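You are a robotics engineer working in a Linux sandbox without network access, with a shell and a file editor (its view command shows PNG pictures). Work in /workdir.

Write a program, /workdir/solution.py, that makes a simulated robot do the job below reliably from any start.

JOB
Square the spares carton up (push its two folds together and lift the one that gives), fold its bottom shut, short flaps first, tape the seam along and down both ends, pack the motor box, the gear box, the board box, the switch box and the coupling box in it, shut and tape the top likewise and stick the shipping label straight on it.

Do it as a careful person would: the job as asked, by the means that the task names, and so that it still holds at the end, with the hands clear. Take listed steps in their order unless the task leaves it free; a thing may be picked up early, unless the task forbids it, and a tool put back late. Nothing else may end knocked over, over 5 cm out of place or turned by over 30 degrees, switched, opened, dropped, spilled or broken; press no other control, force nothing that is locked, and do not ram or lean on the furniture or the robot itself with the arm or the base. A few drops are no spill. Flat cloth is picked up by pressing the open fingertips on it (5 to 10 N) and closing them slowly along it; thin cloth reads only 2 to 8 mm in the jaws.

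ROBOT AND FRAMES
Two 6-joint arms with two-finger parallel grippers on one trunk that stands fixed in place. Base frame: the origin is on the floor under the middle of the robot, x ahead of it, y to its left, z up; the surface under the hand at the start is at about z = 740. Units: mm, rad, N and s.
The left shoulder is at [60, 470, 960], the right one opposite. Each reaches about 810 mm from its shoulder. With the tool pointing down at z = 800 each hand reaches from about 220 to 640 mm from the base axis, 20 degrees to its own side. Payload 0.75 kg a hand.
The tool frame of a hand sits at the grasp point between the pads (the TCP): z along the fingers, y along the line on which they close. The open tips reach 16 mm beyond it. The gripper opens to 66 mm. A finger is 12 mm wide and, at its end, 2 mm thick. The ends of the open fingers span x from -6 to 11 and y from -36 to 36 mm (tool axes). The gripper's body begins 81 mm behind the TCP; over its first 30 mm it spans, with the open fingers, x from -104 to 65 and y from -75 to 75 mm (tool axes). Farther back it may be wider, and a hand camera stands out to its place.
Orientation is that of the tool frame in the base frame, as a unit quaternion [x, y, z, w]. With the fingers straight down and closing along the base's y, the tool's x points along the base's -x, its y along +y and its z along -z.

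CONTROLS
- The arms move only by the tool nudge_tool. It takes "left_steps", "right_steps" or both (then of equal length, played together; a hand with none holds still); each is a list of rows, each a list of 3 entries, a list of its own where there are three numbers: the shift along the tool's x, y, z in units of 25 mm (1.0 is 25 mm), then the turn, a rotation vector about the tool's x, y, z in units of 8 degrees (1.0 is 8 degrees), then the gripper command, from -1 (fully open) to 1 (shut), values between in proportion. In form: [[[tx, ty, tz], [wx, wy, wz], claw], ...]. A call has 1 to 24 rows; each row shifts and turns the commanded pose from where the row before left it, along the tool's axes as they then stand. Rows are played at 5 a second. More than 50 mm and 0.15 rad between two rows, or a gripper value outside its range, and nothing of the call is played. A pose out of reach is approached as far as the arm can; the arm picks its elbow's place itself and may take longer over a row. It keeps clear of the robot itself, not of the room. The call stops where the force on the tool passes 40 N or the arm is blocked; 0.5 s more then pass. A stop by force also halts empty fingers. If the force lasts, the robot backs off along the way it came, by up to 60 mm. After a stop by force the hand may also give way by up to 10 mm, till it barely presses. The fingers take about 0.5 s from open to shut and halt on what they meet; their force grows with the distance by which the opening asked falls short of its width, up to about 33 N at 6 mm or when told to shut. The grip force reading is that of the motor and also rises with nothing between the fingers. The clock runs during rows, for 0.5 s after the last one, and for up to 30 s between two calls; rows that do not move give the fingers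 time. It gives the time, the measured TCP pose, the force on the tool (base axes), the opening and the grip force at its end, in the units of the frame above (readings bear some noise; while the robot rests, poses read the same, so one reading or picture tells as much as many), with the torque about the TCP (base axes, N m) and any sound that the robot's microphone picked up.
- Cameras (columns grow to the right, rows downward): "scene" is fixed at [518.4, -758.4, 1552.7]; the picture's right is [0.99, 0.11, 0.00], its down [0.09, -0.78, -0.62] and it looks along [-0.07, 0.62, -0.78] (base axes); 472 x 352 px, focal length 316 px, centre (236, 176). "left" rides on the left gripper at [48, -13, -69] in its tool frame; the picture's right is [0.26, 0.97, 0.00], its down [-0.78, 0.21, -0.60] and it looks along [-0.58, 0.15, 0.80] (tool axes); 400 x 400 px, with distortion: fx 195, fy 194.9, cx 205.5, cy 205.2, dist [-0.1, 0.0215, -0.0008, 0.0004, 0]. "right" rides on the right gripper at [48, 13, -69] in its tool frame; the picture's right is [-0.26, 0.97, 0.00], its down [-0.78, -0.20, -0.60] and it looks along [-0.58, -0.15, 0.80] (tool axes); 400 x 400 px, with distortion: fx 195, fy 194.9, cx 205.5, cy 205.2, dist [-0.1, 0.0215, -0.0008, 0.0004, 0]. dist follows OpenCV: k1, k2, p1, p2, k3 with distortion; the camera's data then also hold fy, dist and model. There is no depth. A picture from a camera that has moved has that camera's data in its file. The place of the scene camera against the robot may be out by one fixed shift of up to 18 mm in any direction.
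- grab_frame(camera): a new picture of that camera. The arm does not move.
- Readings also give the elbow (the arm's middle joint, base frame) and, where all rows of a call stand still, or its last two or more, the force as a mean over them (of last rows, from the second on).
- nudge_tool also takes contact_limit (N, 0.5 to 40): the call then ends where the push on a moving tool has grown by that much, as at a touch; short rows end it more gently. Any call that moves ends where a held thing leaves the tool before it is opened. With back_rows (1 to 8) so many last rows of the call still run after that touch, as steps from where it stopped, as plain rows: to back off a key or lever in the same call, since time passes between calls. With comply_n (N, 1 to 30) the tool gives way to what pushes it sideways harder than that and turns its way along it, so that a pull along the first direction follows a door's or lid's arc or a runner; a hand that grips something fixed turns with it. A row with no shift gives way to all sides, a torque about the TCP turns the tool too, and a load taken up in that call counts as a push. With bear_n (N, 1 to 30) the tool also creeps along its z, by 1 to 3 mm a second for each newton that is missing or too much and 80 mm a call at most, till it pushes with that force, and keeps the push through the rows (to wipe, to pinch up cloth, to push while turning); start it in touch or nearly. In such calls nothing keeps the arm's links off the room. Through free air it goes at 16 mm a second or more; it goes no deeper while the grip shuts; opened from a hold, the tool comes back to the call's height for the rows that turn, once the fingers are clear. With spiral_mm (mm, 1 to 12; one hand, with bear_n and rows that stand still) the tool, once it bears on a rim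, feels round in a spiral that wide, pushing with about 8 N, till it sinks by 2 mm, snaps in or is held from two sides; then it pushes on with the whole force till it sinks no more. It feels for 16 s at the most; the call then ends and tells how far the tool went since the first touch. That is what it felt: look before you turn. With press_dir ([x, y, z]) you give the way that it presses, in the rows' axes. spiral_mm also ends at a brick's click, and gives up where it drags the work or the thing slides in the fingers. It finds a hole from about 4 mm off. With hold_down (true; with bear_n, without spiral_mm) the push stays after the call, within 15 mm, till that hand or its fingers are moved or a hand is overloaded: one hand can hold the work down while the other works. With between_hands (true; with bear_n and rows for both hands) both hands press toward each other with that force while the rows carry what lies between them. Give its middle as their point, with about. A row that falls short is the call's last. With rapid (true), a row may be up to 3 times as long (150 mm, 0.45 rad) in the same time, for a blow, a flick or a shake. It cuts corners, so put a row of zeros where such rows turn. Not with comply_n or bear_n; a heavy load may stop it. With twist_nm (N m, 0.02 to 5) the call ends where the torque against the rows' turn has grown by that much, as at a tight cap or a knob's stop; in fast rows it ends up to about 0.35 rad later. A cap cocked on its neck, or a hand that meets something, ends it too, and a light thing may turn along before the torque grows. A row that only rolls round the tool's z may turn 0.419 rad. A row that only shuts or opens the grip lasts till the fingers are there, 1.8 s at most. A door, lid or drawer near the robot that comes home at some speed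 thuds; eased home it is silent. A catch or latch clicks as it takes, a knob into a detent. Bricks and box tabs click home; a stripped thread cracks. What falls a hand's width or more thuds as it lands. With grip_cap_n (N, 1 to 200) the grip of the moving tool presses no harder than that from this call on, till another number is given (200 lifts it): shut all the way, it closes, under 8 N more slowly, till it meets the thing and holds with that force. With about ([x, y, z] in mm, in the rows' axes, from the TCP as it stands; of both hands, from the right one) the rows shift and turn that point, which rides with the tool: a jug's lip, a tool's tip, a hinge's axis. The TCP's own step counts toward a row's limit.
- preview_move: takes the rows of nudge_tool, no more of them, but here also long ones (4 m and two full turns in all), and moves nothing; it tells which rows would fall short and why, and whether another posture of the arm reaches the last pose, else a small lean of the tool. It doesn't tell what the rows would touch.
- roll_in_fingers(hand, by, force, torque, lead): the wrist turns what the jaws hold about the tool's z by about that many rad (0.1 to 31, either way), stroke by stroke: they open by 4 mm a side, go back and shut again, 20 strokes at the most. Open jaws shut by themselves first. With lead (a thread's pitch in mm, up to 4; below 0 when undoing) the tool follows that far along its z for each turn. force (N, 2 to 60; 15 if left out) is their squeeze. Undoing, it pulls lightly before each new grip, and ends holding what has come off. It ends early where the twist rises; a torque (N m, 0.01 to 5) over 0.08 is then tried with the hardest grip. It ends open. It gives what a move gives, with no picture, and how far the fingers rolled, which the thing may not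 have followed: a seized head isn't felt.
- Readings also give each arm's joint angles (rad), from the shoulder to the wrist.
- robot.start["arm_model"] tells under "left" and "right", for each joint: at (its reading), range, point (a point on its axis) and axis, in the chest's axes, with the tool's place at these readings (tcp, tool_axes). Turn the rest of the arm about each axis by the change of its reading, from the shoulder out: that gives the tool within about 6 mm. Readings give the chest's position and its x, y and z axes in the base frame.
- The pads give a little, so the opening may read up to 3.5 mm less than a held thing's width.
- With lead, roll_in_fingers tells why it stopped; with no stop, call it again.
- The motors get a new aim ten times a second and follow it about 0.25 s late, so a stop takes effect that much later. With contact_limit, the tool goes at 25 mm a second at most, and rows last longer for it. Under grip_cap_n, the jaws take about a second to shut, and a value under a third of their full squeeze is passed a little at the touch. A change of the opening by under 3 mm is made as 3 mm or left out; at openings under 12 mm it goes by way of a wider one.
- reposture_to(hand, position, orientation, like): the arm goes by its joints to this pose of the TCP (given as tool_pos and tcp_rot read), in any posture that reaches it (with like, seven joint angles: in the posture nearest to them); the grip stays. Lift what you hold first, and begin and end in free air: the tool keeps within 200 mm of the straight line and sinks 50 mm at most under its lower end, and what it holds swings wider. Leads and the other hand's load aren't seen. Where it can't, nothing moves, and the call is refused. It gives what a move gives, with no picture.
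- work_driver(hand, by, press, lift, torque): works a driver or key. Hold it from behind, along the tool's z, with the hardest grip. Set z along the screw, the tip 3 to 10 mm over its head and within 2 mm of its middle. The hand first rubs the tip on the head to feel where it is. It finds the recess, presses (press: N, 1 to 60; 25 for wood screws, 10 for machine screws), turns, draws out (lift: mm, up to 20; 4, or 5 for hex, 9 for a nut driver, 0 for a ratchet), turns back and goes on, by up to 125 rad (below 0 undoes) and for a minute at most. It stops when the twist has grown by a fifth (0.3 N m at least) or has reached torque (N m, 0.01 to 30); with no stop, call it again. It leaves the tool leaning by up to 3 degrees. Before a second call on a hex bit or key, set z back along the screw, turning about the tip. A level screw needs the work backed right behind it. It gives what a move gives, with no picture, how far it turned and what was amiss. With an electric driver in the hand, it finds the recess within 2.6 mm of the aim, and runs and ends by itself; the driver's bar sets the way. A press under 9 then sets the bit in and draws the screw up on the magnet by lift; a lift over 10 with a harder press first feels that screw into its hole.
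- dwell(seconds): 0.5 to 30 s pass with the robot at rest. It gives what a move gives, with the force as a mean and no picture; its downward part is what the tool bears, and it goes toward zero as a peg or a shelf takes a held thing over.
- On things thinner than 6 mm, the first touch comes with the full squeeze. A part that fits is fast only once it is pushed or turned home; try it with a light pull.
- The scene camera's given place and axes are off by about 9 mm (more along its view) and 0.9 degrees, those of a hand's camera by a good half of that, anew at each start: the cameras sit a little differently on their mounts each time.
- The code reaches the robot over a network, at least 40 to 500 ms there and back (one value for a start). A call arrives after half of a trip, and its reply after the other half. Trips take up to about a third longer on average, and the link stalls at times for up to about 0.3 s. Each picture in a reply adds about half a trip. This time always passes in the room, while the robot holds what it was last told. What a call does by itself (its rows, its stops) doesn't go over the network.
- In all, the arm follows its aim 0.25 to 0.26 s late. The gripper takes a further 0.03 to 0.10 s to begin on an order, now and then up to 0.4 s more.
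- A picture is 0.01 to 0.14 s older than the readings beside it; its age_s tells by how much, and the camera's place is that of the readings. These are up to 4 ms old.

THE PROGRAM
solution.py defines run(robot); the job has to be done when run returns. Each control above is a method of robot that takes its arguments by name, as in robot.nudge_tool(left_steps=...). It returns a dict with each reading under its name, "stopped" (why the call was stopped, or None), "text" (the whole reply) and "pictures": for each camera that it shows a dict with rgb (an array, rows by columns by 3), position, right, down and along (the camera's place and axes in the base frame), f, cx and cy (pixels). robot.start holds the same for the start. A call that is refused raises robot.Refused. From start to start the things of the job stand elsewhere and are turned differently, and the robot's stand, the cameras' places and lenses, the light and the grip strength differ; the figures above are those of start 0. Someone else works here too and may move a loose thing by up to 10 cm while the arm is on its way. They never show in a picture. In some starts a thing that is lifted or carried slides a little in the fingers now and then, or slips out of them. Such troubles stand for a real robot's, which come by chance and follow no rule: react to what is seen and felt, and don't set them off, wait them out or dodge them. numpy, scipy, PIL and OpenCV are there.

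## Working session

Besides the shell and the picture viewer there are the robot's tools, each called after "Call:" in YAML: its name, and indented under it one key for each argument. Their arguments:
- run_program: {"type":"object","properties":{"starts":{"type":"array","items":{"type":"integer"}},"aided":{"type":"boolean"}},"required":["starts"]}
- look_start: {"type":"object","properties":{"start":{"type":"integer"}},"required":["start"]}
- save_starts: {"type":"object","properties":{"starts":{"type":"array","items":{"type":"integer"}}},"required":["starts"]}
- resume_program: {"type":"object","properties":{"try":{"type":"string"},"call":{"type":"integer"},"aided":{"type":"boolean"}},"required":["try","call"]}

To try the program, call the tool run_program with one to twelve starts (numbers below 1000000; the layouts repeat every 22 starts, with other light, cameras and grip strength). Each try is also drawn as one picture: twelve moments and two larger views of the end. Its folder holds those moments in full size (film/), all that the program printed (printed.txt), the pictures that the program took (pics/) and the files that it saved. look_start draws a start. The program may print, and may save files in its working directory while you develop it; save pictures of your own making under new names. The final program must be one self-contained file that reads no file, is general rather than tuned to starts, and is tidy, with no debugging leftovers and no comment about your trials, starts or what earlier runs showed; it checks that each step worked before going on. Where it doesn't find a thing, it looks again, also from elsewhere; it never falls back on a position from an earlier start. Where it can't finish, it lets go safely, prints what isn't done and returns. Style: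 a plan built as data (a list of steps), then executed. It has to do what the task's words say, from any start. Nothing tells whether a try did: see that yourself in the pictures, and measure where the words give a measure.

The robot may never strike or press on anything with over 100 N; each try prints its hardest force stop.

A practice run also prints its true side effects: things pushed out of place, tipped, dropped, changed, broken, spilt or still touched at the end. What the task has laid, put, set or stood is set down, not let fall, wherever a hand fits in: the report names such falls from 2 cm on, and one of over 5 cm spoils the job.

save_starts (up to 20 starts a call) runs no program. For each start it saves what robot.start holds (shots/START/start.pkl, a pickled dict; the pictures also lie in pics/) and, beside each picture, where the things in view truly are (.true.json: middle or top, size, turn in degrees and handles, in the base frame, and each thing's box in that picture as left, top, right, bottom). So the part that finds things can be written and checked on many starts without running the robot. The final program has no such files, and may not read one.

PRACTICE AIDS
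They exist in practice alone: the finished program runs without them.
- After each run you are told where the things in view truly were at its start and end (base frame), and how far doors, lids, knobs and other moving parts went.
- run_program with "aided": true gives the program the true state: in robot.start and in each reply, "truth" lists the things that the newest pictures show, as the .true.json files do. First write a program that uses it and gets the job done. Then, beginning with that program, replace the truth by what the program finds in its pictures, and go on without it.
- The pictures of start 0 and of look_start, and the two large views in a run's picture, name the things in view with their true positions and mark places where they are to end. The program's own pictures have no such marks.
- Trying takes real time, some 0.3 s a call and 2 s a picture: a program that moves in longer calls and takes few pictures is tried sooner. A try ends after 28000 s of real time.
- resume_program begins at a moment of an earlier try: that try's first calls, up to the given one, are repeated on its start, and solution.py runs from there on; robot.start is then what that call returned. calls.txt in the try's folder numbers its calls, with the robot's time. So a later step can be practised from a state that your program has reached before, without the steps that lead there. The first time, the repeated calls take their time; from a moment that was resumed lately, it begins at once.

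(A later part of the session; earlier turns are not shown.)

Call:
run_program:
  starts: [0,1,2,3,4,5,6,7,8,9,10,11]
  aided: true

```text
start 0: the program ran to its end; ended at 593 s after 321 calls; force stops 0; side effects: none; picture: runs/103_start0/film.png
truly, at the start (base frame, mm): spares carton middle [420.0, -255.0, 742.0], turned -71.0 degrees; motor box middle [376.0, -40.0, 763.0], turned -94.0 degrees; spares carton inside top [378.0, -269.0, 828.0], turned -71.0 degrees; gear box middle [441.0, 102.0, 756.0], turned 21.0 degrees; board box middle [501.0, -26.0, 751.0], turned -78.0 degrees; switch box middle [379.0, 196.0, 753.0], turned 48.0 degrees; coupling box middle [593.0, -156.0, 755.0], turned 106.0 degrees; shipping label middle [557.0, 163.0, 815.0], turned -75.0 degrees; spares carton left bottom flap middle [323.0, -251.0, 749.0], turned to 0.0 degrees (shut 90.0, open 0.0); spares carton left wall middle [408.0, -221.0, 749.0], turned to 2.0 degrees (shut 90.0, open 0.0); spares carton front bottom flap middle [331.0, -286.0, 742.0], turned to 0.0 degrees (shut 90.0, open 0.0); spares carton left top flap middle [493.0, -192.0, 749.0], turned to 0.0 degrees (shut 90.0, open 0.0); spares carton front top flap middle [508.0, -223.0, 742.0], turned to 0.0 degrees (shut 90.0, open 0.0); spares carton back bottom flap middle [388.0, -446.0, 752.0], turned to 0.0 degrees (shut 90.0, open 0.0); spares carton back wall middle [476.0, -415.0, 752.0], turned to 178.0 degrees (shut 90.0, open 0.0); label feeder middle [582.0, 169.0, 777.0], turned -75.0 degrees
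truly, at the end (base frame, mm): spares carton middle [337.0, -158.0, 876.0], turned -40.0 degrees; motor box middle [371.0, -794.0, 763.0], turned 133.0 degrees; spares carton inside top [393.0, -92.0, 921.0], turned -40.0 degrees; gear box middle [368.0, -913.0, 756.0], turned -55.0 degrees; board box middle [487.0, -782.0, 751.0], turned -126.0 degrees; switch box middle [459.0, -883.0, 753.0], turned -46.0 degrees; coupling box middle [639.0, -782.0, 755.0], turned -28.0 degrees; shipping label middle [557.0, 163.0, 815.0], turned -75.0 degrees; spares carton right bottom flap middle [515.0, -238.0, 966.0], turned to -0.0 degrees (shut 90.0, open 0.0); red tape gun middle [524.0, -646.0, 769.0], turned 10.0 degrees; spares carton front bottom flap middle [337.0, -159.0, 970.0], turned to -0.1 degrees (shut 90.0, open 0.0); spares carton right wall middle [515.0, -238.0, 876.0], turned to 38.7 degrees (shut 90.0, open 0.0); spares carton back bottom flap middle [508.0, -160.0, 970.0], turned to 1.4 degrees (shut 90.0, open 0.0)
truly, parts that move: spares carton left bottom flap turns from 90 (shut) to 0 (open) degrees: 0 at the start, -1.2 to 1.5 on the way, 1.3 at the end; spares carton left wall turns from 90 (shut) to 0 (open) degrees: 2 at the start, 2 to 92.3 on the way, 38.7 at the end; spares carton front bottom flap turns from 90 (shut) to 0 (open) degrees: 0 at the start, -0.1 to 0 on the way, -0.1 at the end; spares carton left top flap turns from 90 (shut) to 0 (open) degrees: 0 at the start, -0.6 to 0 on the way, -0.6 at the end; spares carton front top flap turns from 90 (shut) to 0 (open) degrees: 0 at the start, 0 to 1.6 on the way, 0.5 at the end; spares carton back bottom flap turns from 90 (shut) to 0 (open) degrees: 0 at the start, -1.8 to 1.7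 on the way, 1.4 at the end; spares carton back wall turns from 90 (shut) to 0 (open) degrees: 178 at the start, 87.7 to 178 on the way, 141.3 at the end; spares carton back top flap turns from 90 (shut) to 0 (open) degrees: 0 at the start, -0.3 to 0 on the way, -0.1 at the end
trouble in "spread the long flaps": the fingers did not get the flap
trouble in "spread the long flaps": the fingers did not get the flap
trouble in "spread the long flaps": the fingers did not get the flap
not done: spread the long flaps; fold the bottom shut; take the tape gun; tape the bottom; put the tape gun back; choose a site for packing; turn the carton ove

start 1: the program ran to its end; ended at 656 s after 379 calls; force stops 0; side effects: none; picture: runs/103_start1/film.png
truly, at the start (base frame, mm): motor box middle [375.0, 85.0, 763.0], turned -87.0 degrees; spares carton inside top [445.0, -125.0, 828.0], turned -90.0 degrees; gear box middle [424.0, 287.0, 756.0], turned 179.0 degrees; board box middle [484.0, 161.0, 751.0], turned 162.0 degrees; switch box middle [553.0, 245.0, 753.0], turned -156.0 degrees; coupling box middle [508.0, 78.0, 755.0], turned 30.0 degrees; shipping label middle [645.0, 175.0, 815.0], turned -90.0 degrees; spares carton left bottom flap middle [400.0, -90.0, 749.0], turned to 0.0 degrees (shut 90.0, open 0.0); spares carton front bottom flap middle [396.0, -125.0, 742.0], turned to 0.0 degrees (shut 90.0, open 0.0); spares carton left wall middle [490.0, -90.0, 749.0], turned to 2.0 degrees (shut 90.0, open 0.0); spares carton back bottom flap middle [396.0, -295.0, 752.0], turned to 0.0 degrees (shut 90.0, open 0.0); spares carton right bottom flap middle [400.0, -330.0, 745.0], turned to -0.0 degrees (shut 90.0, open 0.0);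 spares carton back wall middle [490.0, -295.0, 752.0], turned to 178.0 degrees (shut 90.0, open 0.0); spares carton left top flap middle [580.0, -90.0, 749.0], turned to 0.0 degrees (shut 90.0, open 0.0); spares carton front top flap middle [584.0, -125.0, 742.0], turned to 0.0 degrees (shut 90.0, open 0.0); spares carton right wall middle [490.0, -330.0, 745.0], turned to 2.0 degrees (shut 90.0, open 0.0)
truly, at the end (base frame, mm): spares carton middle [350.0, -152.0, 876.0], turned -41.0 degrees; motor box middle [367.0, -691.0, 763.0], turned -37.0 degrees; gear box middle [473.0, -783.0, 756.0], turned 142.0 degrees; board box middle [490.0, -678.0, 751.0], turned 154.0 degrees; switch box middle [581.0, -754.0, 753.0], turned 151.0 degrees; coupling box middle [366.0, -800.0, 755.0], turned 43.0 degrees; shipping label middle [645.0, 175.0, 815.0], turned -90.0 degrees; red tape gun middle [524.0, -546.0, 769.0], turned 10.0 degrees
truly, parts that move: spares carton left bottom flap turns from 90 (shut) to 0 (open) degrees: 0 at the start, 0 to 1.5 on the way, 1.3 at the end; spares carton front bottom flap turns from 90 (shut) to 0 (open) degrees: 0 at the start, -0.1 to 0.1 on the way, -0.1 at the end; spares carton left wall turns from 90 (shut) to 0 (open) degrees: 2 at the start, 2 to 91.3 on the way, 37.5 at the end; spares carton back bottom flap turns from 90 (shut) to 0 (open) degrees: 0 at the start, -1.6 to 1.6 on the way, 1.4 at the end; spares carton right bottom flap turns from 90 (shut) to 0 (open) degrees: -0 at the start, -0 to -0 on the way, -0 at the end; spares carton back wall turns from 90 (shut) to 0 (open) degrees: 178 at the start, 88.7 to 178 on the way, 142.5 at the end; spares carton left top flap turns from 90 (shut) to 0 (open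) degrees: 0 at the start, -1.2 to 0 on the way, -1.2 at the end; spares carton front top flap turns from 90 (shut) to 0 (open) degrees: 0 at the start, 0 to 1.3 on the way, 0.1 at the end
trouble in "square the carton and stand it up": the fold did not give
trouble in "square the carton and stand it up": the fold did not give
trouble in "square the carton and stand it up": the fold did not give
trouble in "spread the long flaps": the fingers did not get the flap
trouble in "spread the long flaps": the fingers did not get the flap
trouble in "spread the long flaps": the fingers did not get the flap
not done: spread the long flaps; fold the bottom shut; take the tape gun; tape the bottom; put the tape gun back; choose a site for packing; turn the carton ove

start 2: the program ran to its end; ended at 669 s after 380 calls; force stops 0; side effects: none; picture: runs/103_start2/film.png
truly, at the start (base frame, mm): spares carton middle [418.0, -255.0, 742.0], turned -84.0 degrees; motor box middle [485.0, -36.0, 763.0], turned -76.0 degrees; spares carton inside top [374.0, -259.0, 828.0], turned -84.0 degrees; gear box middle [635.0, -163.0, 756.0], turned -6.0 degrees; board box middle [395.0, 72.0, 751.0], turned 154.0 degrees; switch box middle [413.0, 210.0, 753.0], turned -140.0 degrees; coupling box middle [579.0, -52.0, 755.0], turned -180.0 degrees; shipping label middle [656.0, 139.0, 815.0], turned -99.0 degrees; spares carton back wall middle [435.0, -424.0, 752.0], turned to 178.0 degrees (shut 90.0, open 0.0); spares carton back bottom flap middle [342.0, -433.0, 752.0], turned to 0.0 degrees (shut 90.0, open 0.0); spares carton right wall middle [438.0, -459.0, 745.0], turned to 2.0 degrees (shut 90.0, open 0.0); spares carton back top flap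 middle [528.0, -415.0, 752.0], turned to 0.0 degrees (shut 90.0, open 0.0); spares carton right bottom flap middle [349.0, -468.0, 745.0], turned to -0.0 degrees (shut 90.0, open 0.0); spares carton right top flap middle [528.0, -450.0, 745.0], turned to -0.0 degrees (shut 90.0, open 0.0); spares carton front bottom flap middle [325.0, -264.0, 742.0], turned to 0.0 degrees (shut 90.0, open 0.0); spares carton left wall middle [415.0, -220.0, 749.0], turned to 2.0 degrees (shut 90.0, open 0.0)
truly, at the end (base frame, mm): spares carton middle [340.0, -177.0, 876.0], turned -32.0 degrees; motor box middle [376.0, -791.0, 763.0], turned -45.0 degrees; gear box middle [495.0, -787.0, 756.0], turned 54.0 degrees; board box middle [484.0, -899.0, 751.0], turned 135.0 degrees; switch box middle [601.0, -779.0, 753.0], turned 150.0 degrees; coupling box middle [376.0, -915.0, 755.0], turned -144.0 degrees; shipping label middle [656.0, 139.0, 815.0], turned -99.0 degrees
truly, parts that move: spares carton back wall turns from 90 (shut) to 0 (open) degrees: 178 at the start, 88.6 to 178 on the way, 144.2 at the end; spares carton back bottom flap turns from 90 (shut) to 0 (open) degrees: 0 at the start, -1.8 to 1.7 on the way, 1.3 at the end; spares carton right wall turns from 90 (shut) to 0 (open) degrees: 2 at the start, 2 to 91.4 on the way, 35.8 at the end; spares carton back top flap turns from 90 (shut) to 0 (open) degrees: 0 at the start, -0.2 to 0 on the way, -0.2 at the end; spares carton right bottom flap turns from 90 (shut) to 0 (open) degrees: -0 at the start, -0.4 to -0 on the way, -0.4 at the end; spares carton right top flap turns from 90 (shut) to 0 (open) degrees: -0 at the start, -0 to -0 on the way, 0 at the end; spares carton front bottom flap turns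 from 90 (shut) to 0 (open) degrees: 0 at the start, -0.4 to 0.1 on the way, -0.4 at the end; spares carton left wall turns from 90 (shut) to 0 (open) degrees: 2 at the start, 2 to 91.4 on the way, 91.2 at the end
trouble in "square the carton and stand it up": the fold did not give
trouble in "square the carton and stand it up": the fold did not give
trouble in "square the carton and stand it up": the fold did not give
trouble in "square the carton and stand it up": the fold did not give
trouble in "square the carton and stand it up": the fold did not give
trouble in "spread the long flaps": the fingers did not get the flap
trouble in "spread the long flaps": the fingers did not get the flap
trouble in "spread the long flaps": the fingers did not get the flap
not done: spread the long flaps; fold the bottom shut; take the tape gun; tape the bottom; put the tape gun back; choose a site for packing; turn the carton ove

start 3: the program ran to its end; ended at 638 s after 339 calls; force stops 0; side effects: none; picture: runs/103_start3/film.png
truly, at the start (base frame, mm): motor box middle [378.0, -41.0, 763.0], turned -119.0 degrees; spares carton inside top [414.0, -255.0, 828.0], turned -96.0 degrees; gear box middle [375.0, 94.0, 756.0], turned 6.0 degrees; board box middle [620.0, -61.0, 751.0], turned -107.0 degrees; switch box middle [518.0, 181.0, 753.0], turned 150.0 degrees; coupling box middle [470.0, 93.0, 755.0], turned -40.0 degrees; shipping label middle [636.0, 68.0, 815.0], turned -91.0 degrees; spares carton left bottom flap middle [373.0, -215.0, 749.0], turned to 0.0 degrees (shut 90.0, open 0.0); spares carton front bottom flap middle [365.0, -250.0, 742.0], turned to 0.0 degrees (shut 90.0, open 0.0); spares carton left wall middle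 [462.0, -225.0, 749.0], turned to 2.0 degrees (shut 90.0, open 0.0); spares carton back bottom flap middle [348.0, -419.0, 752.0], turned to 0.0 degrees (shut 90.0, open 0.0); spares carton left top flap middle [552.0, -234.0, 749.0], turned to 0.0 degrees (shut 90.0, open 0.0); spares carton back wall middle [441.0, -429.0, 752.0], turned to 178.0 degrees (shut 90.0, open 0.0); spares carton front top flap middle [552.0, -269.0, 742.0], turned to 0.0 degrees (shut 90.0, open 0.0); spares carton right bottom flap middle [348.0, -454.0, 745.0], turned to -0.0 degrees (shut 90.0, open 0.0); spares carton right wall middle [437.0, -464.0, 745.0], turned to 2.0 degrees (shut 90.0, open 0.0)
truly, at the end (base frame, mm): spares carton middle [345.0, -147.0, 876.0], turned -53.0 degrees; motor box middle [315.0, -795.0, 763.0], turned 128.0 degrees; gear box middle [420.0, -779.0, 756.0], turned -41.0 degrees; board box middle [647.0, -776.0, 751.0], turned 151.0 degrees; switch box middle [405.0, -885.0, 753.0], turned 130.0 degrees; coupling box middle [316.0, -914.0, 755.0], turned -60.0 degrees; shipping label middle [636.0, 68.0, 815.0], turned -91.0 degrees; red tape gun middle [474.0, -646.0, 769.0], turned 10.0 degrees
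truly, parts that move: spares carton left bottom flap turns from 90 (shut) to 0 (open) degrees: 0 at the start, -1.1 to 1.6 on the way, 1.3 at the end; spares carton front bottom flap turns from 90 (shut) to 0 (open) degrees: 0 at the start, -0.6 to 0.1 on the way, -0.6 at the end; spares carton left wall turns from 90 (shut) to 0 (open) degrees: 2 at the start, 2 to 92.1 on the way, 38.7 at the end; spares carton back bottom flap turns from 90 (shut) to 0 (open) degrees: 0 at the start, -1.7 to 1.6 on the way, 1.4 at the end; spares carton left top flap turns from 90 (shut) to 0 (open) degrees: 0 at the start, -1.3 to 0 on the way, -1.3 at the end; spares carton back wall turns from 90 (shut) to 0 (open) degrees: 178 at the start, 87.9 to 178 on the way, 141.3 at the end; spares carton front top flap turns from 90 (shut) to 0 (open) degrees: 0 at the start, 0 to 1.1 on the way, 0.4 at the end; spares carton right bottom flap turns from 90 (shut) to 0 (open) degrees: -0 at the start, -0 to -0 on the way, -0 at the end
trouble in "square the carton and stand it up": the fold did not give
trouble in "spread the long flaps": the fingers did not get the flap
trouble in "spread the long flaps": the fingers did not get the flap
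trouble in "spread the long flaps": the fingers did not get the flap
not done: spread the long flaps; fold the bottom shut; take the tape gun; tape the bottom; put the tape gun back; choose a site for packing; turn the carton ove

start 4: the program ran to its end; ended at 563 s after 346 calls; force stops 0; side effects: none; picture: runs/103_start4/film.png
truly, at the start (base frame, mm): motor box middle [366.0, 66.0, 763.0], turned -66.0 degrees; spares carton inside top [379.0, -215.0, 828.0], turned -82.0 degrees; gear box middle [658.0, -119.0, 756.0], turned -44.0 degrees; board box middle [392.0, 218.0, 751.0], turned -75.0 degrees; switch box middle [505.0, 132.0, 753.0], turned 95.0 degrees; coupling box middle [521.0, -26.0, 755.0], turned -32.0 degrees; shipping label middle [674.0, 164.0, 815.0], turned -112.0 degrees; spares carton back bottom flap middle [353.0, -390.0, 752.0], turned to 0.0 degrees (shut 90.0, open 0.0); spares carton front bottom flap middle [330.0, -222.0, 742.0], turned to 0.0 degrees (shut 90.0, open 0.0); spares carton left bottom flap middle [329.0, -186.0, 749.0], turned to 0.0 degrees (shut 90.0, open 0.0); spares carton back wall middle [446.0, -378.0, 752.0], turned to 178.0 degrees (shut 90.0, open 0.0); spares carton left wall middle [418.0, -174.0, 749.0], turned to 2.0 degrees (shut 90.0, open 0.0); spares carton back top flap middle [539.0, -365.0, 752.0], turned to 0.0 degrees (shut 90.0, open 0.0); spares carton front top flap middle [516.0, -197.0, 742.0], turned to 0.0 degrees (shut 90.0, open 0.0); spares carton left top flap middle [508.0, -162.0, 749.0], turned to 0.0 degrees (shut 90.0, open 0.0)
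truly, at the end (base frame, mm): motor box middle [373.0, -744.0, 763.0], turned -40.0 degrees; spares carton inside top [392.0, -156.0, 828.0], turned -87.0 degrees; gear box middle [603.0, -728.0, 756.0], turned -115.0 degrees; board box middle [469.0, -822.0, 751.0], turned 139.0 degrees; switch box middle [498.0, -728.0, 753.0], turned -31.0 degrees; coupling box middle [378.0, -866.0, 755.0], turned 129.0 degrees; shipping label middle [674.0, 164.0, 815.0], turned -112.0 degrees; spares carton back bottom flap middle [352.0, -329.0, 752.0], turned to 0.1 degrees (shut 90.0, open 0.0); spares carton back wall middle [446.0, -324.0, 752.0], turned to 178.0 degrees (shut 90.0, open 0.0); red tape gun middle [524.0, -596.0, 769.0], turned 10.0 degrees; spares carton back top flap middle [539.0, -319.0, 752.0], turned to 0.0 degrees (shut 90.0, open 0.0)
truly, parts that move: spares carton back bottom flap turns from 90 (shut) to 0 (open) degrees: 0 at the start, 0 to 0.1 on the way, 0.1 at the end; spares carton front bottom flap turns from 90 (shut) to 0 (open) degrees: 0 at the start, 0 to 0 on the way, 0 at the end; spares carton left bottom flap turns from 90 (shut) to 0 (open) degrees: 0 at the start, 0 to 0 on the way, 0 at the end; spares carton back wall turns from 90 (shut) to 0 (open) degrees: 178 at the start, 171.5 to 178 on the way, 178 at the end; spares carton left wall turns from 90 (shut) to 0 (open) degrees: 2 at the start, 2 to 8.5 on the way, 2 at the end; spares carton back top flap turns from 90 (shut) to 0 (open) degrees: 0 at the start, 0 to 0 on the way, 0 at the end; spares carton front top flap turns from 90 (shut) to 0 (open) degrees: 0 at the start, 0 to 0 on the way, 0 at the end; spares carton left top flap turns from 90 (shut) to 0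 (open) degrees: 0 at the start, 0 to 0 on the way, 0 at the end
trouble in "square the carton and stand it up": the fold did not give
trouble in "square the carton and stand it up": the fold did not give
trouble in "square the carton and stand it up": the fold did not give
trouble in "square the carton and stand it up": the fold did not give
trouble in "square the carton and stand it up": the fold did not give
trouble in "square the carton and stand it up": the fold did not give
not done: square the carton and stand it up; spread the long flaps; fold the bottom shut; take the tape gun; tape the bottom; put the tape gun back; choose a si

start 5: the program ran to its end; ended at 572 s after 350 calls; force stops 0; side effects: none; picture: runs/103_start5/film.png
truly, at the start (base frame, mm): spares carton middle [447.0, -242.0, 742.0], turned -106.0 degrees; motor box middle [378.0, 45.0, 763.0], turned 163.0 degrees; spares carton inside top [404.0, -229.0, 828.0], turned -106.0 degrees; gear box middle [393.0, 169.0, 756.0], turned 165.0 degrees; board box middle [503.0, 129.0, 751.0], turned -76.0 degrees; switch box middle [461.0, -63.0, 753.0], turned 88.0 degrees; coupling box middle [549.0, -55.0, 755.0], turned -88.0 degrees; shipping label middle [633.0, 84.0, 815.0], turned -108.0 degrees; spares carton back bottom flap middle [310.0, -379.0, 752.0], turned to 0.0 degrees (shut 90.0, open 0.0); spares carton front bottom flap middle [357.0, -216.0, 742.0], turned to 0.0 degrees (shut 90.0, open 0.0); spares carton back wall middle [400.0, -405.0, 752.0], turned to 178.0 degrees (shut 90.0, open 0.0); spares carton left bottom flap middle [370.0, -183.0, 749.0], turned to 0.0 degrees (shut 90.0, open 0.0); spares carton left wall middle [457.0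, -208.0, 749.0], turned to 2.0 degrees (shut 90.0, open 0.0); spares carton back top flap middle [490.0, -431.0, 752.0], turned to 0.0 degrees (shut 90.0, open 0.0); spares carton front top flap middle [537.0, -268.0, 742.0], turned to 0.0 degrees (shut 90.0, open 0.0); spares carton left top flap middle [543.0, -233.0, 749.0], turned to 0.0 degrees (shut 90.0, open 0.0)
truly, at the end (base frame, mm): spares carton middle [349.0, -148.0, 876.0], turned -55.0 degrees; motor box middle [316.0, -901.0, 763.0], turned 121.0 degrees; spares carton inside top [420.0, -98.0, 921.0], turned -55.0 degrees; gear box middle [422.0, -884.0, 756.0], turned 131.0 degrees; board box middle [525.0, -777.0, 751.0], turned 146.0 degrees; switch box middle [315.0, -791.0, 753.0], turned -51.0 degrees; coupling box middle [421.0, -783.0, 755.0], turned -131.0 degrees; shipping label middle [633.0, 84.0, 815.0], turned -108.0 degrees; spares carton right bottom flap middle [500.0, -272.0, 966.0], turned to 0.0 degrees (shut 90.0, open 0.0); spares carton back bottom flap middle [514.0, -196.0, 970.0], turned to 1.4 degrees (shut 90.0, open 0.0); spares carton right wall middle [500.0, -272.0, 876.0], turned to 38.0 degrees (shut 90.0, open 0.0); spares carton front bottom flap middle [349.0, -148.0, 970.0], turned to -0.6 degrees (shut 90.0, open 0.0); spares carton back wall middle [515.0, -196.0, 876.0], turned to 142.0 degrees (shut 90.0, open 0.0); spares carton right top flap middle [500.0, -272.0, 787.0], turned to 0.1 degrees (shut 90.0, open 0.0); spares carton left bottom flap middle [364.0, -72.0, 966.0], turned to 1.3 degrees (shut 90.0, open 0.0); red tape gun middle [474.0, -646.0, 769.0], turned 10.0 degrees
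truly, parts that move: spares carton back bottom flap turns from 90 (shut) to 0 (open) degrees: 0 at the start, -1.9 to 1.5 on the way, 1.4 at the end; spares carton front bottom flap turns from 90 (shut) to 0 (open) degrees: 0 at the start, -0.6 to 0.1 on the way, -0.6 at the end; spares carton back wall turns from 90 (shut) to 0 (open) degrees: 178 at the start, 88.8 to 178 on the way, 142 at the end; spares carton left bottom flap turns from 90 (shut) to 0 (open) degrees: 0 at the start, -0.3 to 1.8 on the way, 1.3 at the end; spares carton left wall turns from 90 (shut) to 0 (open) degrees: 2 at the start, 2 to 91.2 on the way, 38 at the end; spares carton back top flap turns from 90 (shut) to 0 (open) degrees: 0 at the start, 0 to 0.6 on the way, 0.6 at the end; spares carton front top flap turns from 90 (shut) to 0 (open) degrees: 0 at the start, 0 to 1.4 on the way, 0.9 at the end; spares carton left top flap turns from 90 (shut) to 0 (open) degrees: 0 at the start, -1.3 to 0.2 on the way, -1.3 at the end
trouble in "square the carton and stand it up": the fold did not give
trouble in "spread the long flaps": the fingers did not get the flap
trouble in "spread the long flaps": the fingers did not get the flap
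trouble in "spread the long flaps": the fingers did not get the flap
not done: spread the long flaps; fold the bottom shut; take the tape gun; tape the bottom; put the tape gun back; choose a site for packing; turn the carton ove

start 6: the program ran to its end; ended at 461 s after 308 calls; force stops 0; side effects: none; picture: runs/103_start6/film.png
truly, at the start (base frame, mm): spares carton middle [366.0, -274.0, 742.0], turned -68.0 degrees; motor box middle [464.0, 137.0, 763.0], turned 17.0 degrees; spares carton inside top [325.0, -291.0, 828.0], turned -68.0 degrees; gear box middle [361.0, 128.0, 756.0], turned 3.0 degrees; board box middle [460.0, -44.0, 751.0], turned 165.0 degrees; switch box middle [473.0, 48.0, 753.0], turned 29.0 degrees; coupling box middle [667.0, -140.0, 755.0], turned -179.0 degrees; shipping label middle [585.0, 58.0, 815.0], turned -76.0 degrees; spares carton left top flap middle [437.0, -207.0, 749.0], turned to 0.0 degrees (shut 90.0, open 0.0); label feeder middle [610.0, 64.0, 777.0], turned -76.0 degrees; spares carton left wall middle [353.0, -241.0, 749.0], turned to 2.0 degrees (shut 90.0, open 0.0); spares carton back wall middle [430.0, -431.0, 752.0], turned to 178.0 degrees (shut 90.0, open 0.0); spares carton front top flap middle [453.0, -239.0, 742.0], turned to 0.0 degrees (shut 90.0, open 0.0); spares carton back top flap middle [517.0, -396.0, 752.0], turned to 0.0 degrees (shut 90.0, open 0.0); spares carton front bottom flap middle [279.0, -309.0, 742.0], turned to 0.0 degrees (shut 90.0, open 0.0); spares carton left bottom flap middle [270.0, -275.0, 749.0], turned to 0.0 degrees (shut 90.0, open 0.0)
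truly, at the end (base frame, mm): spares carton middle [428.0, -149.0, 742.0], turned -65.0 degrees; spares carton inside top [388.0, -168.0, 828.0], turned -65.0 degrees; gear box middle [523.0, -826.0, 756.0], turned 52.0 degrees; switch box middle [419.0, -828.0, 753.0], turned 46.0 degrees; shipping label middle [585.0, 58.0, 815.0], turned -76.0 degrees; spares carton back bottom flap middle [406.0, -325.0, 825.0], turned to 0.3 degrees (shut 90.0, open 0.0); spares carton right bottom flap middle [429.0, -364.0, 782.0], turned to 0.0 degrees (shut 90.0, open 0.0); spares carton back wall middle [491.0, -285.0, 825.0], turned to 152.2 degrees (shut 90.0, open 0.0); spares carton back top flap middle [576.0, -246.0, 825.0], turned to 0.1 degrees (shut 90.0, open 0.0); red tape gun middle [474.0, -696.0, 769.0], turned 10.0 degrees; spares carton left bottom flap middle [327.0, -145.0, 785.0], turned to 0.1 degrees (shut 90.0, open 0.0)
truly, parts that move: spares carton left top flap turns from 90 (shut) to 0 (open) degrees: 0 at the start, 0 to 0.1 on the way, 0.1 at the end; spares carton left wall turns from 90 (shut) to 0 (open) degrees: 2 at the start, 2 to 92.5 on the way, 27.8 at the end; spares carton back wall turns from 90 (shut) to 0 (open) degrees: 178 at the start, 87.5 to 178 on the way, 152.2 at the end; spares carton front top flap turns from 90 (shut) to 0 (open) degrees: 0 at the start, 0 to 0.2 on the way, 0.2 at the end; spares carton back top flap turns from 90 (shut) to 0 (open) degrees: 0 at the start, 0 to 0.1 on the way, 0.1 at the end; spares carton front bottom flap turns from 90 (shut) to 0 (open) degrees: 0 at the start, 0 to 0.1 on the way, 0 at the end; spares carton left bottom flap turns from 90 (shut) to 0 (open) degrees: 0 at the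 start, 0 to 0.1 on the way, 0.1 at the end; spares carton back bottom flap turns from 90 (shut) to 0 (open) degrees: 0 at the start, 0 to 0.9 on the way, 0.3 at the end
trouble in "square the carton and stand it up": the left arm cannot follow its way
trouble in "square the carton and stand it up": the carton does not show where or as it should be
trouble in "square the carton and stand it up": the carton does not show where or as it should be
trouble in "square the carton and stand it up": the carton does not show where or as it should be
trouble in "square the carton and stand it up": the carton does not show where or as it should be
trouble in "square the carton and stand it up": the carton does not show where or as it should be
not done: square the carton and stand it up; spread the long flaps; fold the bottom shut; take the tape gun; tape the bottom; put the tape gun back; choose a si

start 7: the program ran to its end; ended at 704 s after 354 calls; force stops 0; side effects: none; picture: runs/103_start7/film.png
truly, at the start (base frame, mm): spares carton middle [500.0, -209.0, 742.0], turned -68.0 degrees; motor box middle [347.0, 7.0, 763.0], turned -180.0 degrees; spares carton inside top [459.0, -225.0, 828.0], turned -68.0 degrees; gear box middle [379.0, 179.0, 756.0], turned 7.0 degrees; board box middle [525.0, 13.0, 751.0], turned 158.0 degrees; switch box middle [571.0, 102.0, 753.0], turned 21.0 degrees; coupling box middle [536.0, 269.0, 755.0], turned -164.0 degrees; shipping label middle [686.0, 143.0, 815.0], turned -87.0 degrees; spares carton left bottom flap middle [404.0, -209.0, 749.0], turned to 0.0 degrees (shut 90.0, open 0.0); spares carton front bottom flap middle [413.0, -244.0, 742.0], turned to 0.0 degrees (shut 90.0, open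 0.0); spares carton left wall middle [487.0, -176.0, 749.0], turned to 2.0 degrees (shut 90.0, open 0.0); spares carton left top flap middle [571.0, -143.0, 749.0], turned to 0.0 degrees (shut 90.0, open 0.0); spares carton front top flap middle [587.0, -174.0, 742.0], turned to 0.0 degrees (shut 90.0, open 0.0); spares carton back bottom flap middle [476.0, -402.0, 752.0], turned to 0.0 degrees (shut 90.0, open 0.0); spares carton back wall middle [563.0, -367.0, 752.0], turned to 178.0 degrees (shut 90.0, open 0.0); spares carton back top flap middle [650.0, -332.0, 752.0], turned to 0.0 degrees (shut 90.0, open 0.0)
truly, at the end (base frame, mm): spares carton middle [349.0, -148.0, 876.0], turned -50.0 degrees; motor box middle [361.0, -748.0, 763.0], turned 137.0 degrees; spares carton inside top [416.0, -92.0, 921.0], turned -50.0 degrees; gear box middle [364.0, -869.0, 756.0], turned 127.0 degrees; board box middle [485.0, -736.0, 751.0], turned -32.0 degrees; switch box middle [455.0, -827.0, 753.0], turned 137.0 degrees; coupling box middle [583.0, -748.0, 755.0], turned -28.0 degrees; shipping label middle [686.0, 143.0, 815.0], turned -87.0 degrees; spares carton right bottom flap middle [510.0, -259.0, 966.0], turned to -0.0 degrees (shut 90.0, open 0.0); spares carton back bottom flap middle [518.0, -182.0, 970.0], turned to 1.4 degrees (shut 90.0, open 0.0); spares carton right wall middle [510.0, -259.0, 876.0], turned to 38.2 degrees (shut 90.0, open 0.0); spares carton front bottom flap middle [349.0, -148.0, 970.0], turned to -0.6 degrees (shut 90.0, open 0.0); spares carton back wall middle [518.0, -181.0, 876.0], turned to 141.8 degrees (shut 90.0, open 0.0); spares carton right top flap middle [510.0, -259.0, 787.0], turned to 0.0 degrees (shut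 90.0, open 0.0); spares carton left bottom flap middle [358.0, -71.0, 966.0], turned to 1.3 degrees (shut 90.0, open 0.0); red tape gun middle [524.0, -596.0, 769.0], turned 10.0 degrees
truly, parts that move: spares carton left bottom flap turns from 90 (shut) to 0 (open) degrees: 0 at the start, 0 to 1.6 on the way, 1.3 at the end; spares carton front bottom flap turns from 90 (shut) to 0 (open) degrees: 0 at the start, -0.6 to 0 on the way, -0.6 at the end; spares carton left wall turns from 90 (shut) to 0 (open) degrees: 2 at the start, 2 to 91.4 on the way, 38.2 at the end; spares carton left top flap turns from 90 (shut) to 0 (open) degrees: 0 at the start, 0 to 0 on the way, 0 at the end; spares carton front top flap turns from 90 (shut) to 0 (open) degrees: 0 at the start, 0 to 1.6 on the way, 0.2 at the end; spares carton back bottom flap turns from 90 (shut) to 0 (open) degrees: 0 at the start, -1.8 to 1.6 on the way, 1.4 at the end; spares carton back wall turns from 90 (shut) to 0 (open) degrees: 178 at the start, 88.6 to 178 on the way, 141.8 at the end; spares carton back top flap turns from 90 (shut) to 0 (open) degrees: 0 at the start, -0.7 to 0.1 on the way, 0.1 at the end
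trouble in "spread the long flaps": the fingers did not get the flap
trouble in "spread the long flaps": the fingers did not get the flap
trouble in "spread the long flaps": the fingers did not get the flap
not done: spread the long flaps; fold the bottom shut; take the tape gun; tape the bottom; put the tape gun back; choose a site for packing; turn the carton ove

start 8: the program ran to its end; ended at 317 s after 178 calls; force stops 1, the hardest at 40 N; side effects: none; picture: runs/103_start8/film.png
truly, at the start (base frame, mm): spares carton middle [490.0, -175.0, 742.0], turned -90.0 degrees; motor box middle [395.0, 42.0, 763.0], turned -91.0 degrees; spares carton inside top [445.0, -175.0, 828.0], turned -90.0 degrees; gear box middle [403.0, 156.0, 756.0], turned 93.0 degrees; board box middle [524.0, 37.0, 751.0], turned -29.0 degrees; switch box middle [547.0, 206.0, 753.0], turned -90.0 degrees; coupling box middle [425.0, 240.0, 755.0], turned 100.0 degrees; shipping label middle [645.0, 125.0, 815.0], turned -90.0 degrees; spares carton front bottom flap middle [396.0, -175.0, 742.0], turned to 0.0 degrees (shut 90.0, open 0.0); spares carton left bottom flap middle [400.0, -140.0, 749.0], turned to 0.0 degrees (shut 90.0, open 0.0); spares carton back bottom flap middle [396.0, -345.0, 752.0], turned to 0.0 degrees (shut 90.0, open 0.0); spares carton left wall middle [490.0, -140.0, 749.0], turned to 2.0 degrees (shut 90.0, open 0.0); spares carton back wall middle [490.0, -345.0, 752.0], turned to 178.0 degrees (shut 90.0, open 0.0); spares carton left top flap middle [580.0, -140.0, 749.0], turned to 0.0 degrees (shut 90.0, open 0.0); spares carton front top flap middle [584.0, -175.0, 742.0], turned to 0.0 degrees (shut 90.0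, open 0.0); spares carton back top flap middle [584.0, -345.0, 752.0], turned to 0.0 degrees (shut 90.0, open 0.0)
truly, at the end (base frame, mm): spares carton middle [490.0, -175.0, 742.0], turned -90.0 degrees; motor box middle [367.0, -748.0, 763.0], turned -42.0 degrees; spares carton inside top [445.0, -175.0, 828.0], turned -90.0 degrees; gear box middle [490.0, -734.0, 756.0], turned -31.0 degrees; board box middle [370.0, -872.0, 751.0], turned 128.0 degrees; switch box middle [580.0, 146.0, 753.0], turned -90.0 degrees; coupling box middle [457.0, -825.0, 755.0], turned -41.0 degrees; shipping label middle [645.0, 125.0, 815.0], turned -90.0 degrees; spares carton back bottom flap middle [396.0, -345.0, 752.0], turned to 0.0 degrees (shut 90.0, open 0.0); spares carton back wall middle [490.0, -345.0, 752.0], turned to 178.0 degrees (shut 90.0, open 0.0); red tape gun middle [524.0, -596.0, 769.0], turned 10.0 degrees; spares carton back top flap middle [584.0, -345.0, 752.0], turned to 0.0 degrees (shut 90.0, open 0.0)
truly, parts that move: spares carton front bottom flap turns from 90 (shut) to 0 (open) degrees: 0 at the start, 0 to 0 on the way, 0 at the end; spares carton left bottom flap turns from 90 (shut) to 0 (open) degrees: 0 at the start, 0 to 0 on the way, 0 at the end; spares carton back bottom flap turns from 90 (shut) to 0 (open) degrees: 0 at the start, 0 to 0 on the way, 0 at the end; spares carton left wall turns from 90 (shut) to 0 (open) degrees: 2 at the start, 2 to 2 on the way, 2 at the end; spares carton back wall turns from 90 (shut) to 0 (open) degrees: 178 at the start, 178 to 178 on the way, 178 at the end; spares carton left top flap turns from 90 (shut) to 0 (open) degrees: 0 at the start, 0 to 0 on the way, 0 at the end; spares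 carton front top flap turns from 90 (shut) to 0 (open) degrees: 0 at the start, 0 to 0 on the way, 0 at the end; spares carton back top flap turns from 90 (shut) to 0 (open) degrees: 0 at the start, 0 to 0 on the way, 0 at the end
trouble in "clear the boxes off the work place": the switch box has been moved
trouble in "clear the boxes off the work place": stopped in row 2 (left hand): the force on the tool passed its limit at 40 N (the readings are from a
trouble in "clear the boxes off the work place": out of reach: switch box
trouble in "clear the boxes off the work place": out of reach: switch box
trouble in "clear the boxes off the work place": out of reach: switch box
trouble in "clear the boxes off the work place": out of reach: switch box
not done: clear the boxes off the work place; choose a site for the open tube; trial; square the carton and stand it up; spread the long flaps; fold the bottom

start 9: the program ran to its end; ended at 579 s after 331 calls; force stops 0; side effects: none; picture: runs/103_start9/film.png
truly, at the start (base frame, mm): motor box middle [369.0, 158.0, 763.0], turned -108.0 degrees; spares carton inside top [411.0, -116.0, 828.0], turned -100.0 degrees; gear box middle [421.0, 263.0, 756.0], turned -109.0 degrees; board box middle [497.0, 68.0, 751.0], turned 72.0 degrees; switch box middle [581.0, 239.0, 753.0], turned -16.0 degrees; coupling box middle [586.0, 47.0, 755.0], turned -153.0 degrees; shipping label middle [704.0, 174.0, 815.0], turned -102.0 degrees; spares carton left bottom flap middle [372.0, -73.0, 749.0], turned to 0.0 degrees (shut 90.0, open 0.0); spares carton front bottom flap middle [362.0, -107.0, 742.0], turned to 0.0 degrees (shut 90.0, open 0.0); spares carton back bottom flap middle [332.0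, -274.0, 752.0], turned to 0.0 degrees (shut 90.0, open 0.0); spares carton left wall middle [461.0, -89.0, 749.0], turned to 2.0 degrees (shut 90.0, open 0.0); spares carton right bottom flap middle [330.0, -310.0, 745.0], turned to -0.0 degrees (shut 90.0, open 0.0); spares carton back wall middle [425.0, -291.0, 752.0], turned to 178.0 degrees (shut 90.0, open 0.0); spares carton left top flap middle [550.0, -105.0, 749.0], turned to 0.0 degrees (shut 90.0, open 0.0); spares carton right wall middle [419.0, -326.0, 745.0], turned to 2.0 degrees (shut 90.0, open 0.0); spares carton front top flap middle [547.0, -140.0, 742.0], turned to 0.0 degrees (shut 90.0, open 0.0)
truly, at the end (base frame, mm): spares carton middle [342.0, -122.0, 876.0], turned -49.0 degrees; motor box middle [373.0, -745.0, 763.0], turned -42.0 degrees; spares carton inside top [407.0, -65.0, 921.0], turned -49.0 degrees; gear box middle [476.0, -654.0, 756.0], turned 155.0 degrees; board box middle [372.0, -643.0, 751.0], turned 151.0 degrees; switch box middle [492.0, -760.0, 753.0], turned -34.0 degrees; coupling box middle [599.0, -765.0, 755.0], turned 151.0 degrees; shipping label middle [704.0, 174.0, 815.0], turned -102.0 degrees; red tape gun middle [524.0, -496.0, 769.0], turned 10.0 degrees
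truly, parts that move: spares carton left bottom flap turns from 90 (shut) to 0 (open) degrees: 0 at the start, 0 to 1.5 on the way, 1.2 at the end; spares carton front bottom flap turns from 90 (shut) to 0 (open) degrees: 0 at the start, -0.5 to 0.1 on the way, -0.5 at the end; spares carton back bottom flap turns from 90 (shut) to 0 (open) degrees: 0 at the start, -1.6 to 1.6 on the way, 1.4 at the end; spares carton left wall turns from 90 (shut) to 0 (open) degrees: 2 at the start, 2 to 91.2 on the way, 38 at the end; spares carton right bottom flap turns from 90 (shut) to 0 (open) degrees: -0 at the start, -0.1 to -0 on the way, -0.1 at the end; spares carton back wall turns from 90 (shut) to 0 (open) degrees: 178 at the start, 88.8 to 178 on the way, 142 at the end; spares carton left top flap turns from 90 (shut) to 0 (open) degrees: 0 at the start, 0 to 0 on the way, 0 at the end; spares carton right wall turns from 90 (shut) to 0 (open) degrees: 2 at the start, 2 to 91.2 on the way, 38 at the end
trouble in "spread the long flaps": the fingers did not get the flap
trouble in "spread the long flaps": the fingers did not get the flap
trouble in "spread the long flaps": the fingers did not get the flap
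not done: spread the long flaps; fold the bottom shut; take the tape gun; tape the bottom; put the tape gun back; choose a site for packing; turn the carton ove

start 10: the program ran to its end; ended at 752 s after 361 calls; force stops 0; side effects: none; picture: runs/103_start10/film.png
truly, at the start (base frame, mm): motor box middle [339.0, -98.0, 763.0], turned -179.0 degrees; spares carton inside top [396.0, -348.0, 828.0], turned -88.0 degrees; gear box middle [313.0, 3.0, 756.0], turned -173.0 degrees; board box middle [432.0, 84.0, 751.0], turned -177.0 degrees; switch box middle [493.0, -148.0, 753.0], turned 160.0 degrees; coupling box middle [488.0, -22.0, 755.0], turned 150.0 degrees; shipping label middle [652.0, -105.0, 815.0], turned -96.0 degrees; spares carton back wall middle [447.0, -516.0, 752.0], turned to 178.0 degrees (shut 90.0, open 0.0); spares carton back bottom flap middle [353.0, -519.0, 752.0], turned to 0.0 degrees (shut 90.0, open 0.0); spares carton left wall middle [439.0, -311.0, 749.0], turned to 2.0 degrees (shut 90.0, open 0.0); spares carton front bottom flap middle [347.0, -350.0, 742.0], turned to 0.0 degrees (shut 90.0, open 0.0); spares carton left bottom flap middle [350.0, -314.0, 749.0], turned to 0.0 degrees (shut 90.0, open 0.0); spares carton back top flap middle [541.0, -513.0, 752.0], turned to 0.0 degrees (shut 90.0, open 0.0); spares carton front top flap middle [535.0, -343.0, 742.0], turned to 0.0 degrees (shut 90.0, open 0.0); spares carton left top flap middle [529.0, -308.0, 749.0], turned to 0.0 degrees (shut 90.0, open 0.0); leaflet middle [767.0, -541.0, 873.0], turned -91.0 degrees
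truly, at the end (base frame, mm): motor box middle [317.0, -903.0, 763.0], turned 121.0 degrees; spares carton inside top [355.0, -136.0, 828.0], turned -74.0 degrees; gear box middle [421.0, -886.0, 756.0], turned 131.0 degrees; board box middle [408.0, -994.0, 751.0], turned 124.0 degrees; switch box middle [317.0, -1022.0, 753.0], turned 115.0 degrees; coupling box middle [528.0, -875.0, 755.0], turned 139.0 degrees; shipping label middle [652.0, -105.0, 815.0], turned -96.0 degrees; spares carton back bottom flap middle [355.0, -312.0, 751.0], turned to 0.2 degrees (shut 90.0, open 0.0); spares carton back wall middle [445.0, -286.0, 752.0], turned to 178.0 degrees (shut 90.0, open 0.0); spares carton back top flap middle [535.0, -260.0, 752.0], turned to 0.0 degrees (shut 90.0, open 0.0)
truly, parts that move: spares carton back wall turns from 90 (shut) to 0 (open) degrees: 178 at the start, 171.9 to 178 on the way, 178 at the end; spares carton back bottom flap turns from 90 (shut) to 0 (open) degrees: 0 at the start, 0 to 0.2 on the way, 0.2 at the end; spares carton left wall turns from 90 (shut) to 0 (open) degrees: 2 at the start, 2 to 8.1 on the way, 2 at the end; spares carton front bottom flap turns from 90 (shut) to 0 (open) degrees: 0 at the start, 0 to 0.2 on the way, 0.1 at the end; spares carton left bottom flap turns from 90 (shut) to 0 (open) degrees: 0 at the start, 0 to 0.1 on the way, 0.1 at the end; spares carton back top flap turns from 90 (shut) to 0 (open) degrees: 0 at the start, 0 to 0 on the way, 0 at the end; spares carton front top flap turns from 90 (shut) to 0 (open) degrees: 0 at the start, 0 to 0.1 on the way, 0.1 at the end; spares carton left top flap turns from 90 (shut) to 0 (open) degrees: 0 at the start, 0 to 0 on the way, 0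 at the end
trouble in "find the things on the table": not found: feeder
trouble in "clear the boxes off the work place": the coupling box was not where it had been
trouble in "square the carton and stand it up": the fold did not give
trouble in "square the carton and stand it up": the fold did not give
trouble in "square the carton and stand it up": the fold did not give
trouble in "square the carton and stand it up": the fold did not give
trouble in "square the carton and stand it up": the fold did not give
trouble in "square the carton and stand it up": the fold did not give
not done: square the carton and stand it up; spread the long flaps; fold the bottom shut; take the tape gun; tape the bottom; put the tape gun back; choose a si

start 11: the program ran to its end; ended at 570 s after 359 calls; force stops 0; side effects: none; picture: runs/103_start11/film.png
truly, at the start (base frame, mm): spares carton middle [445.0, -220.0, 742.0], turned -108.0 degrees; motor box middle [314.0, 25.0, 763.0], turned -97.0 degrees; spares carton inside top [403.0, -206.0, 828.0], turned -108.0 degrees; gear box middle [526.0, 237.0, 756.0], turned -41.0 degrees; board box middle [392.0, 4.0, 751.0], turned 88.0 degrees; switch box middle [401.0, 190.0, 753.0], turned 117.0 degrees; shipping label middle [632.0, 85.0, 815.0], turned -98.0 degrees; spares carton left bottom flap middle [370.0, -159.0, 749.0], turned to 0.0 degrees (shut 90.0, open 0.0); spares carton front bottom flap middle [356.0, -191.0, 742.0], turned to 0.0 degrees (shut 90.0, open 0.0); spares carton left wall middle [456.0, -186.0, 749.0], turned to 2.0 degrees (shut 90.0, open 0.0); spares carton back bottom flap middle [305.0, -353.0, 752.0], turned to 0.0 degrees (shut 90.0, open 0.0); spares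 carton back wall middle [394.0, -382.0, 752.0], turned to 178.0 degrees (shut 90.0, open 0.0); spares carton left top flap middle [542.0, -213.0, 749.0], turned to 0.0 degrees (shut 90.0, open 0.0); spares carton front top flap middle [535.0, -248.0, 742.0], turned to 0.0 degrees (shut 90.0, open 0.0); spares carton back top flap middle [484.0, -410.0, 752.0], turned to 0.0 degrees (shut 90.0, open 0.0); label feeder middle [658.0, 81.0, 777.0], turned -98.0 degrees
truly, at the end (base frame, mm): spares carton middle [345.0, -137.0, 876.0], turned -52.0 degrees; motor box middle [323.0, -795.0, 763.0], turned 129.0 degrees; spares carton inside top [413.0, -84.0, 921.0], turned -52.0 degrees; gear box middle [544.0, -778.0, 756.0], turned 57.0 degrees; board box middle [426.0, -782.0, 751.0], turned 140.0 degrees; switch box middle [427.0, -887.0, 753.0], turned 132.0 degrees; coupling box middle [323.0, -916.0, 755.0], turned -149.0 degrees; shipping label middle [632.0, 85.0, 815.0], turned -98.0 degrees; spares carton right bottom flap middle [501.0, -254.0, 966.0], turned to -0.0 degrees (shut 90.0, open 0.0); spares carton right wall middle [502.0, -254.0, 876.0], turned to 37.7 degrees (shut 90.0, open 0.0); spares carton back bottom flap middle [511.0, -178.0, 970.0], turned to 1.4 degrees (shut 90.0, open 0.0); spares carton front bottom flap middle [344.0, -138.0, 970.0], turned to -0.7 degrees (shut 90.0, open 0.0); spares carton back wall middle [512.0, -177.0, 876.0], turned to 142.3 degrees (shut 90.0, open 0.0); spares carton right top flap middle [501.0, -254.0, 787.0], turned to -0.0 degrees (shut 90.0, open 0.0); spares carton left bottom flap middle [355.0, -62.0, 966.0], turned to 1.3 degrees (shut 90.0, open 0.0); red tape gun middle [474.0, -646.0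, 769.0], turned 10.0 degrees
truly, parts that move: spares carton left bottom flap turns from 90 (shut) to 0 (open) degrees: 0 at the start, 0 to 2.2 on the way, 1.3 at the end; spares carton front bottom flap turns from 90 (shut) to 0 (open) degrees: 0 at the start, -0.7 to 0 on the way, -0.7 at the end; spares carton left wall turns from 90 (shut) to 0 (open) degrees: 2 at the start, 2 to 90.6 on the way, 37.7 at the end; spares carton back bottom flap turns from 90 (shut) to 0 (open) degrees: 0 at the start, -1.7 to 1.5 on the way, 1.4 at the end; spares carton back wall turns from 90 (shut) to 0 (open) degrees: 178 at the start, 89.4 to 178 on the way, 142.3 at the end; spares carton left top flap turns from 90 (shut) to 0 (open) degrees: 0 at the start, -1.4 to 0 on the way, -1.3 at the end; spares carton front top flap turns from 90 (shut) to 0 (open) degrees: 0 at the start, 0 to 0.8 on the way, 0.3 at the end; spares carton back top flap turns from 90 (shut) to 0 (open) degrees: 0 at the start, -0.9 to 0.3 on the way, -0.1 at the end
trouble in "clear the boxes off the work place": stopped in row 5 (right hand): the held thing left the tool; the commanded pose is now the measured o
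trouble in "clear the boxes off the work place": the fingers did not close on the board box
trouble in "clear the boxes off the work place": the board box has been moved
trouble in "square the carton and stand it up": the fold did not give
trouble in "spread the long flaps": the fingers did not get the flap
trouble in "spread the long flaps": the fingers did not get the flap
trouble in "spread the long flaps": the fingers did not get the flap
not done: spread the long flaps; fold the bottom shut; take the tape gun; tape the bottom; put the tape gun back; choose a site for packing; turn the carton ove
```

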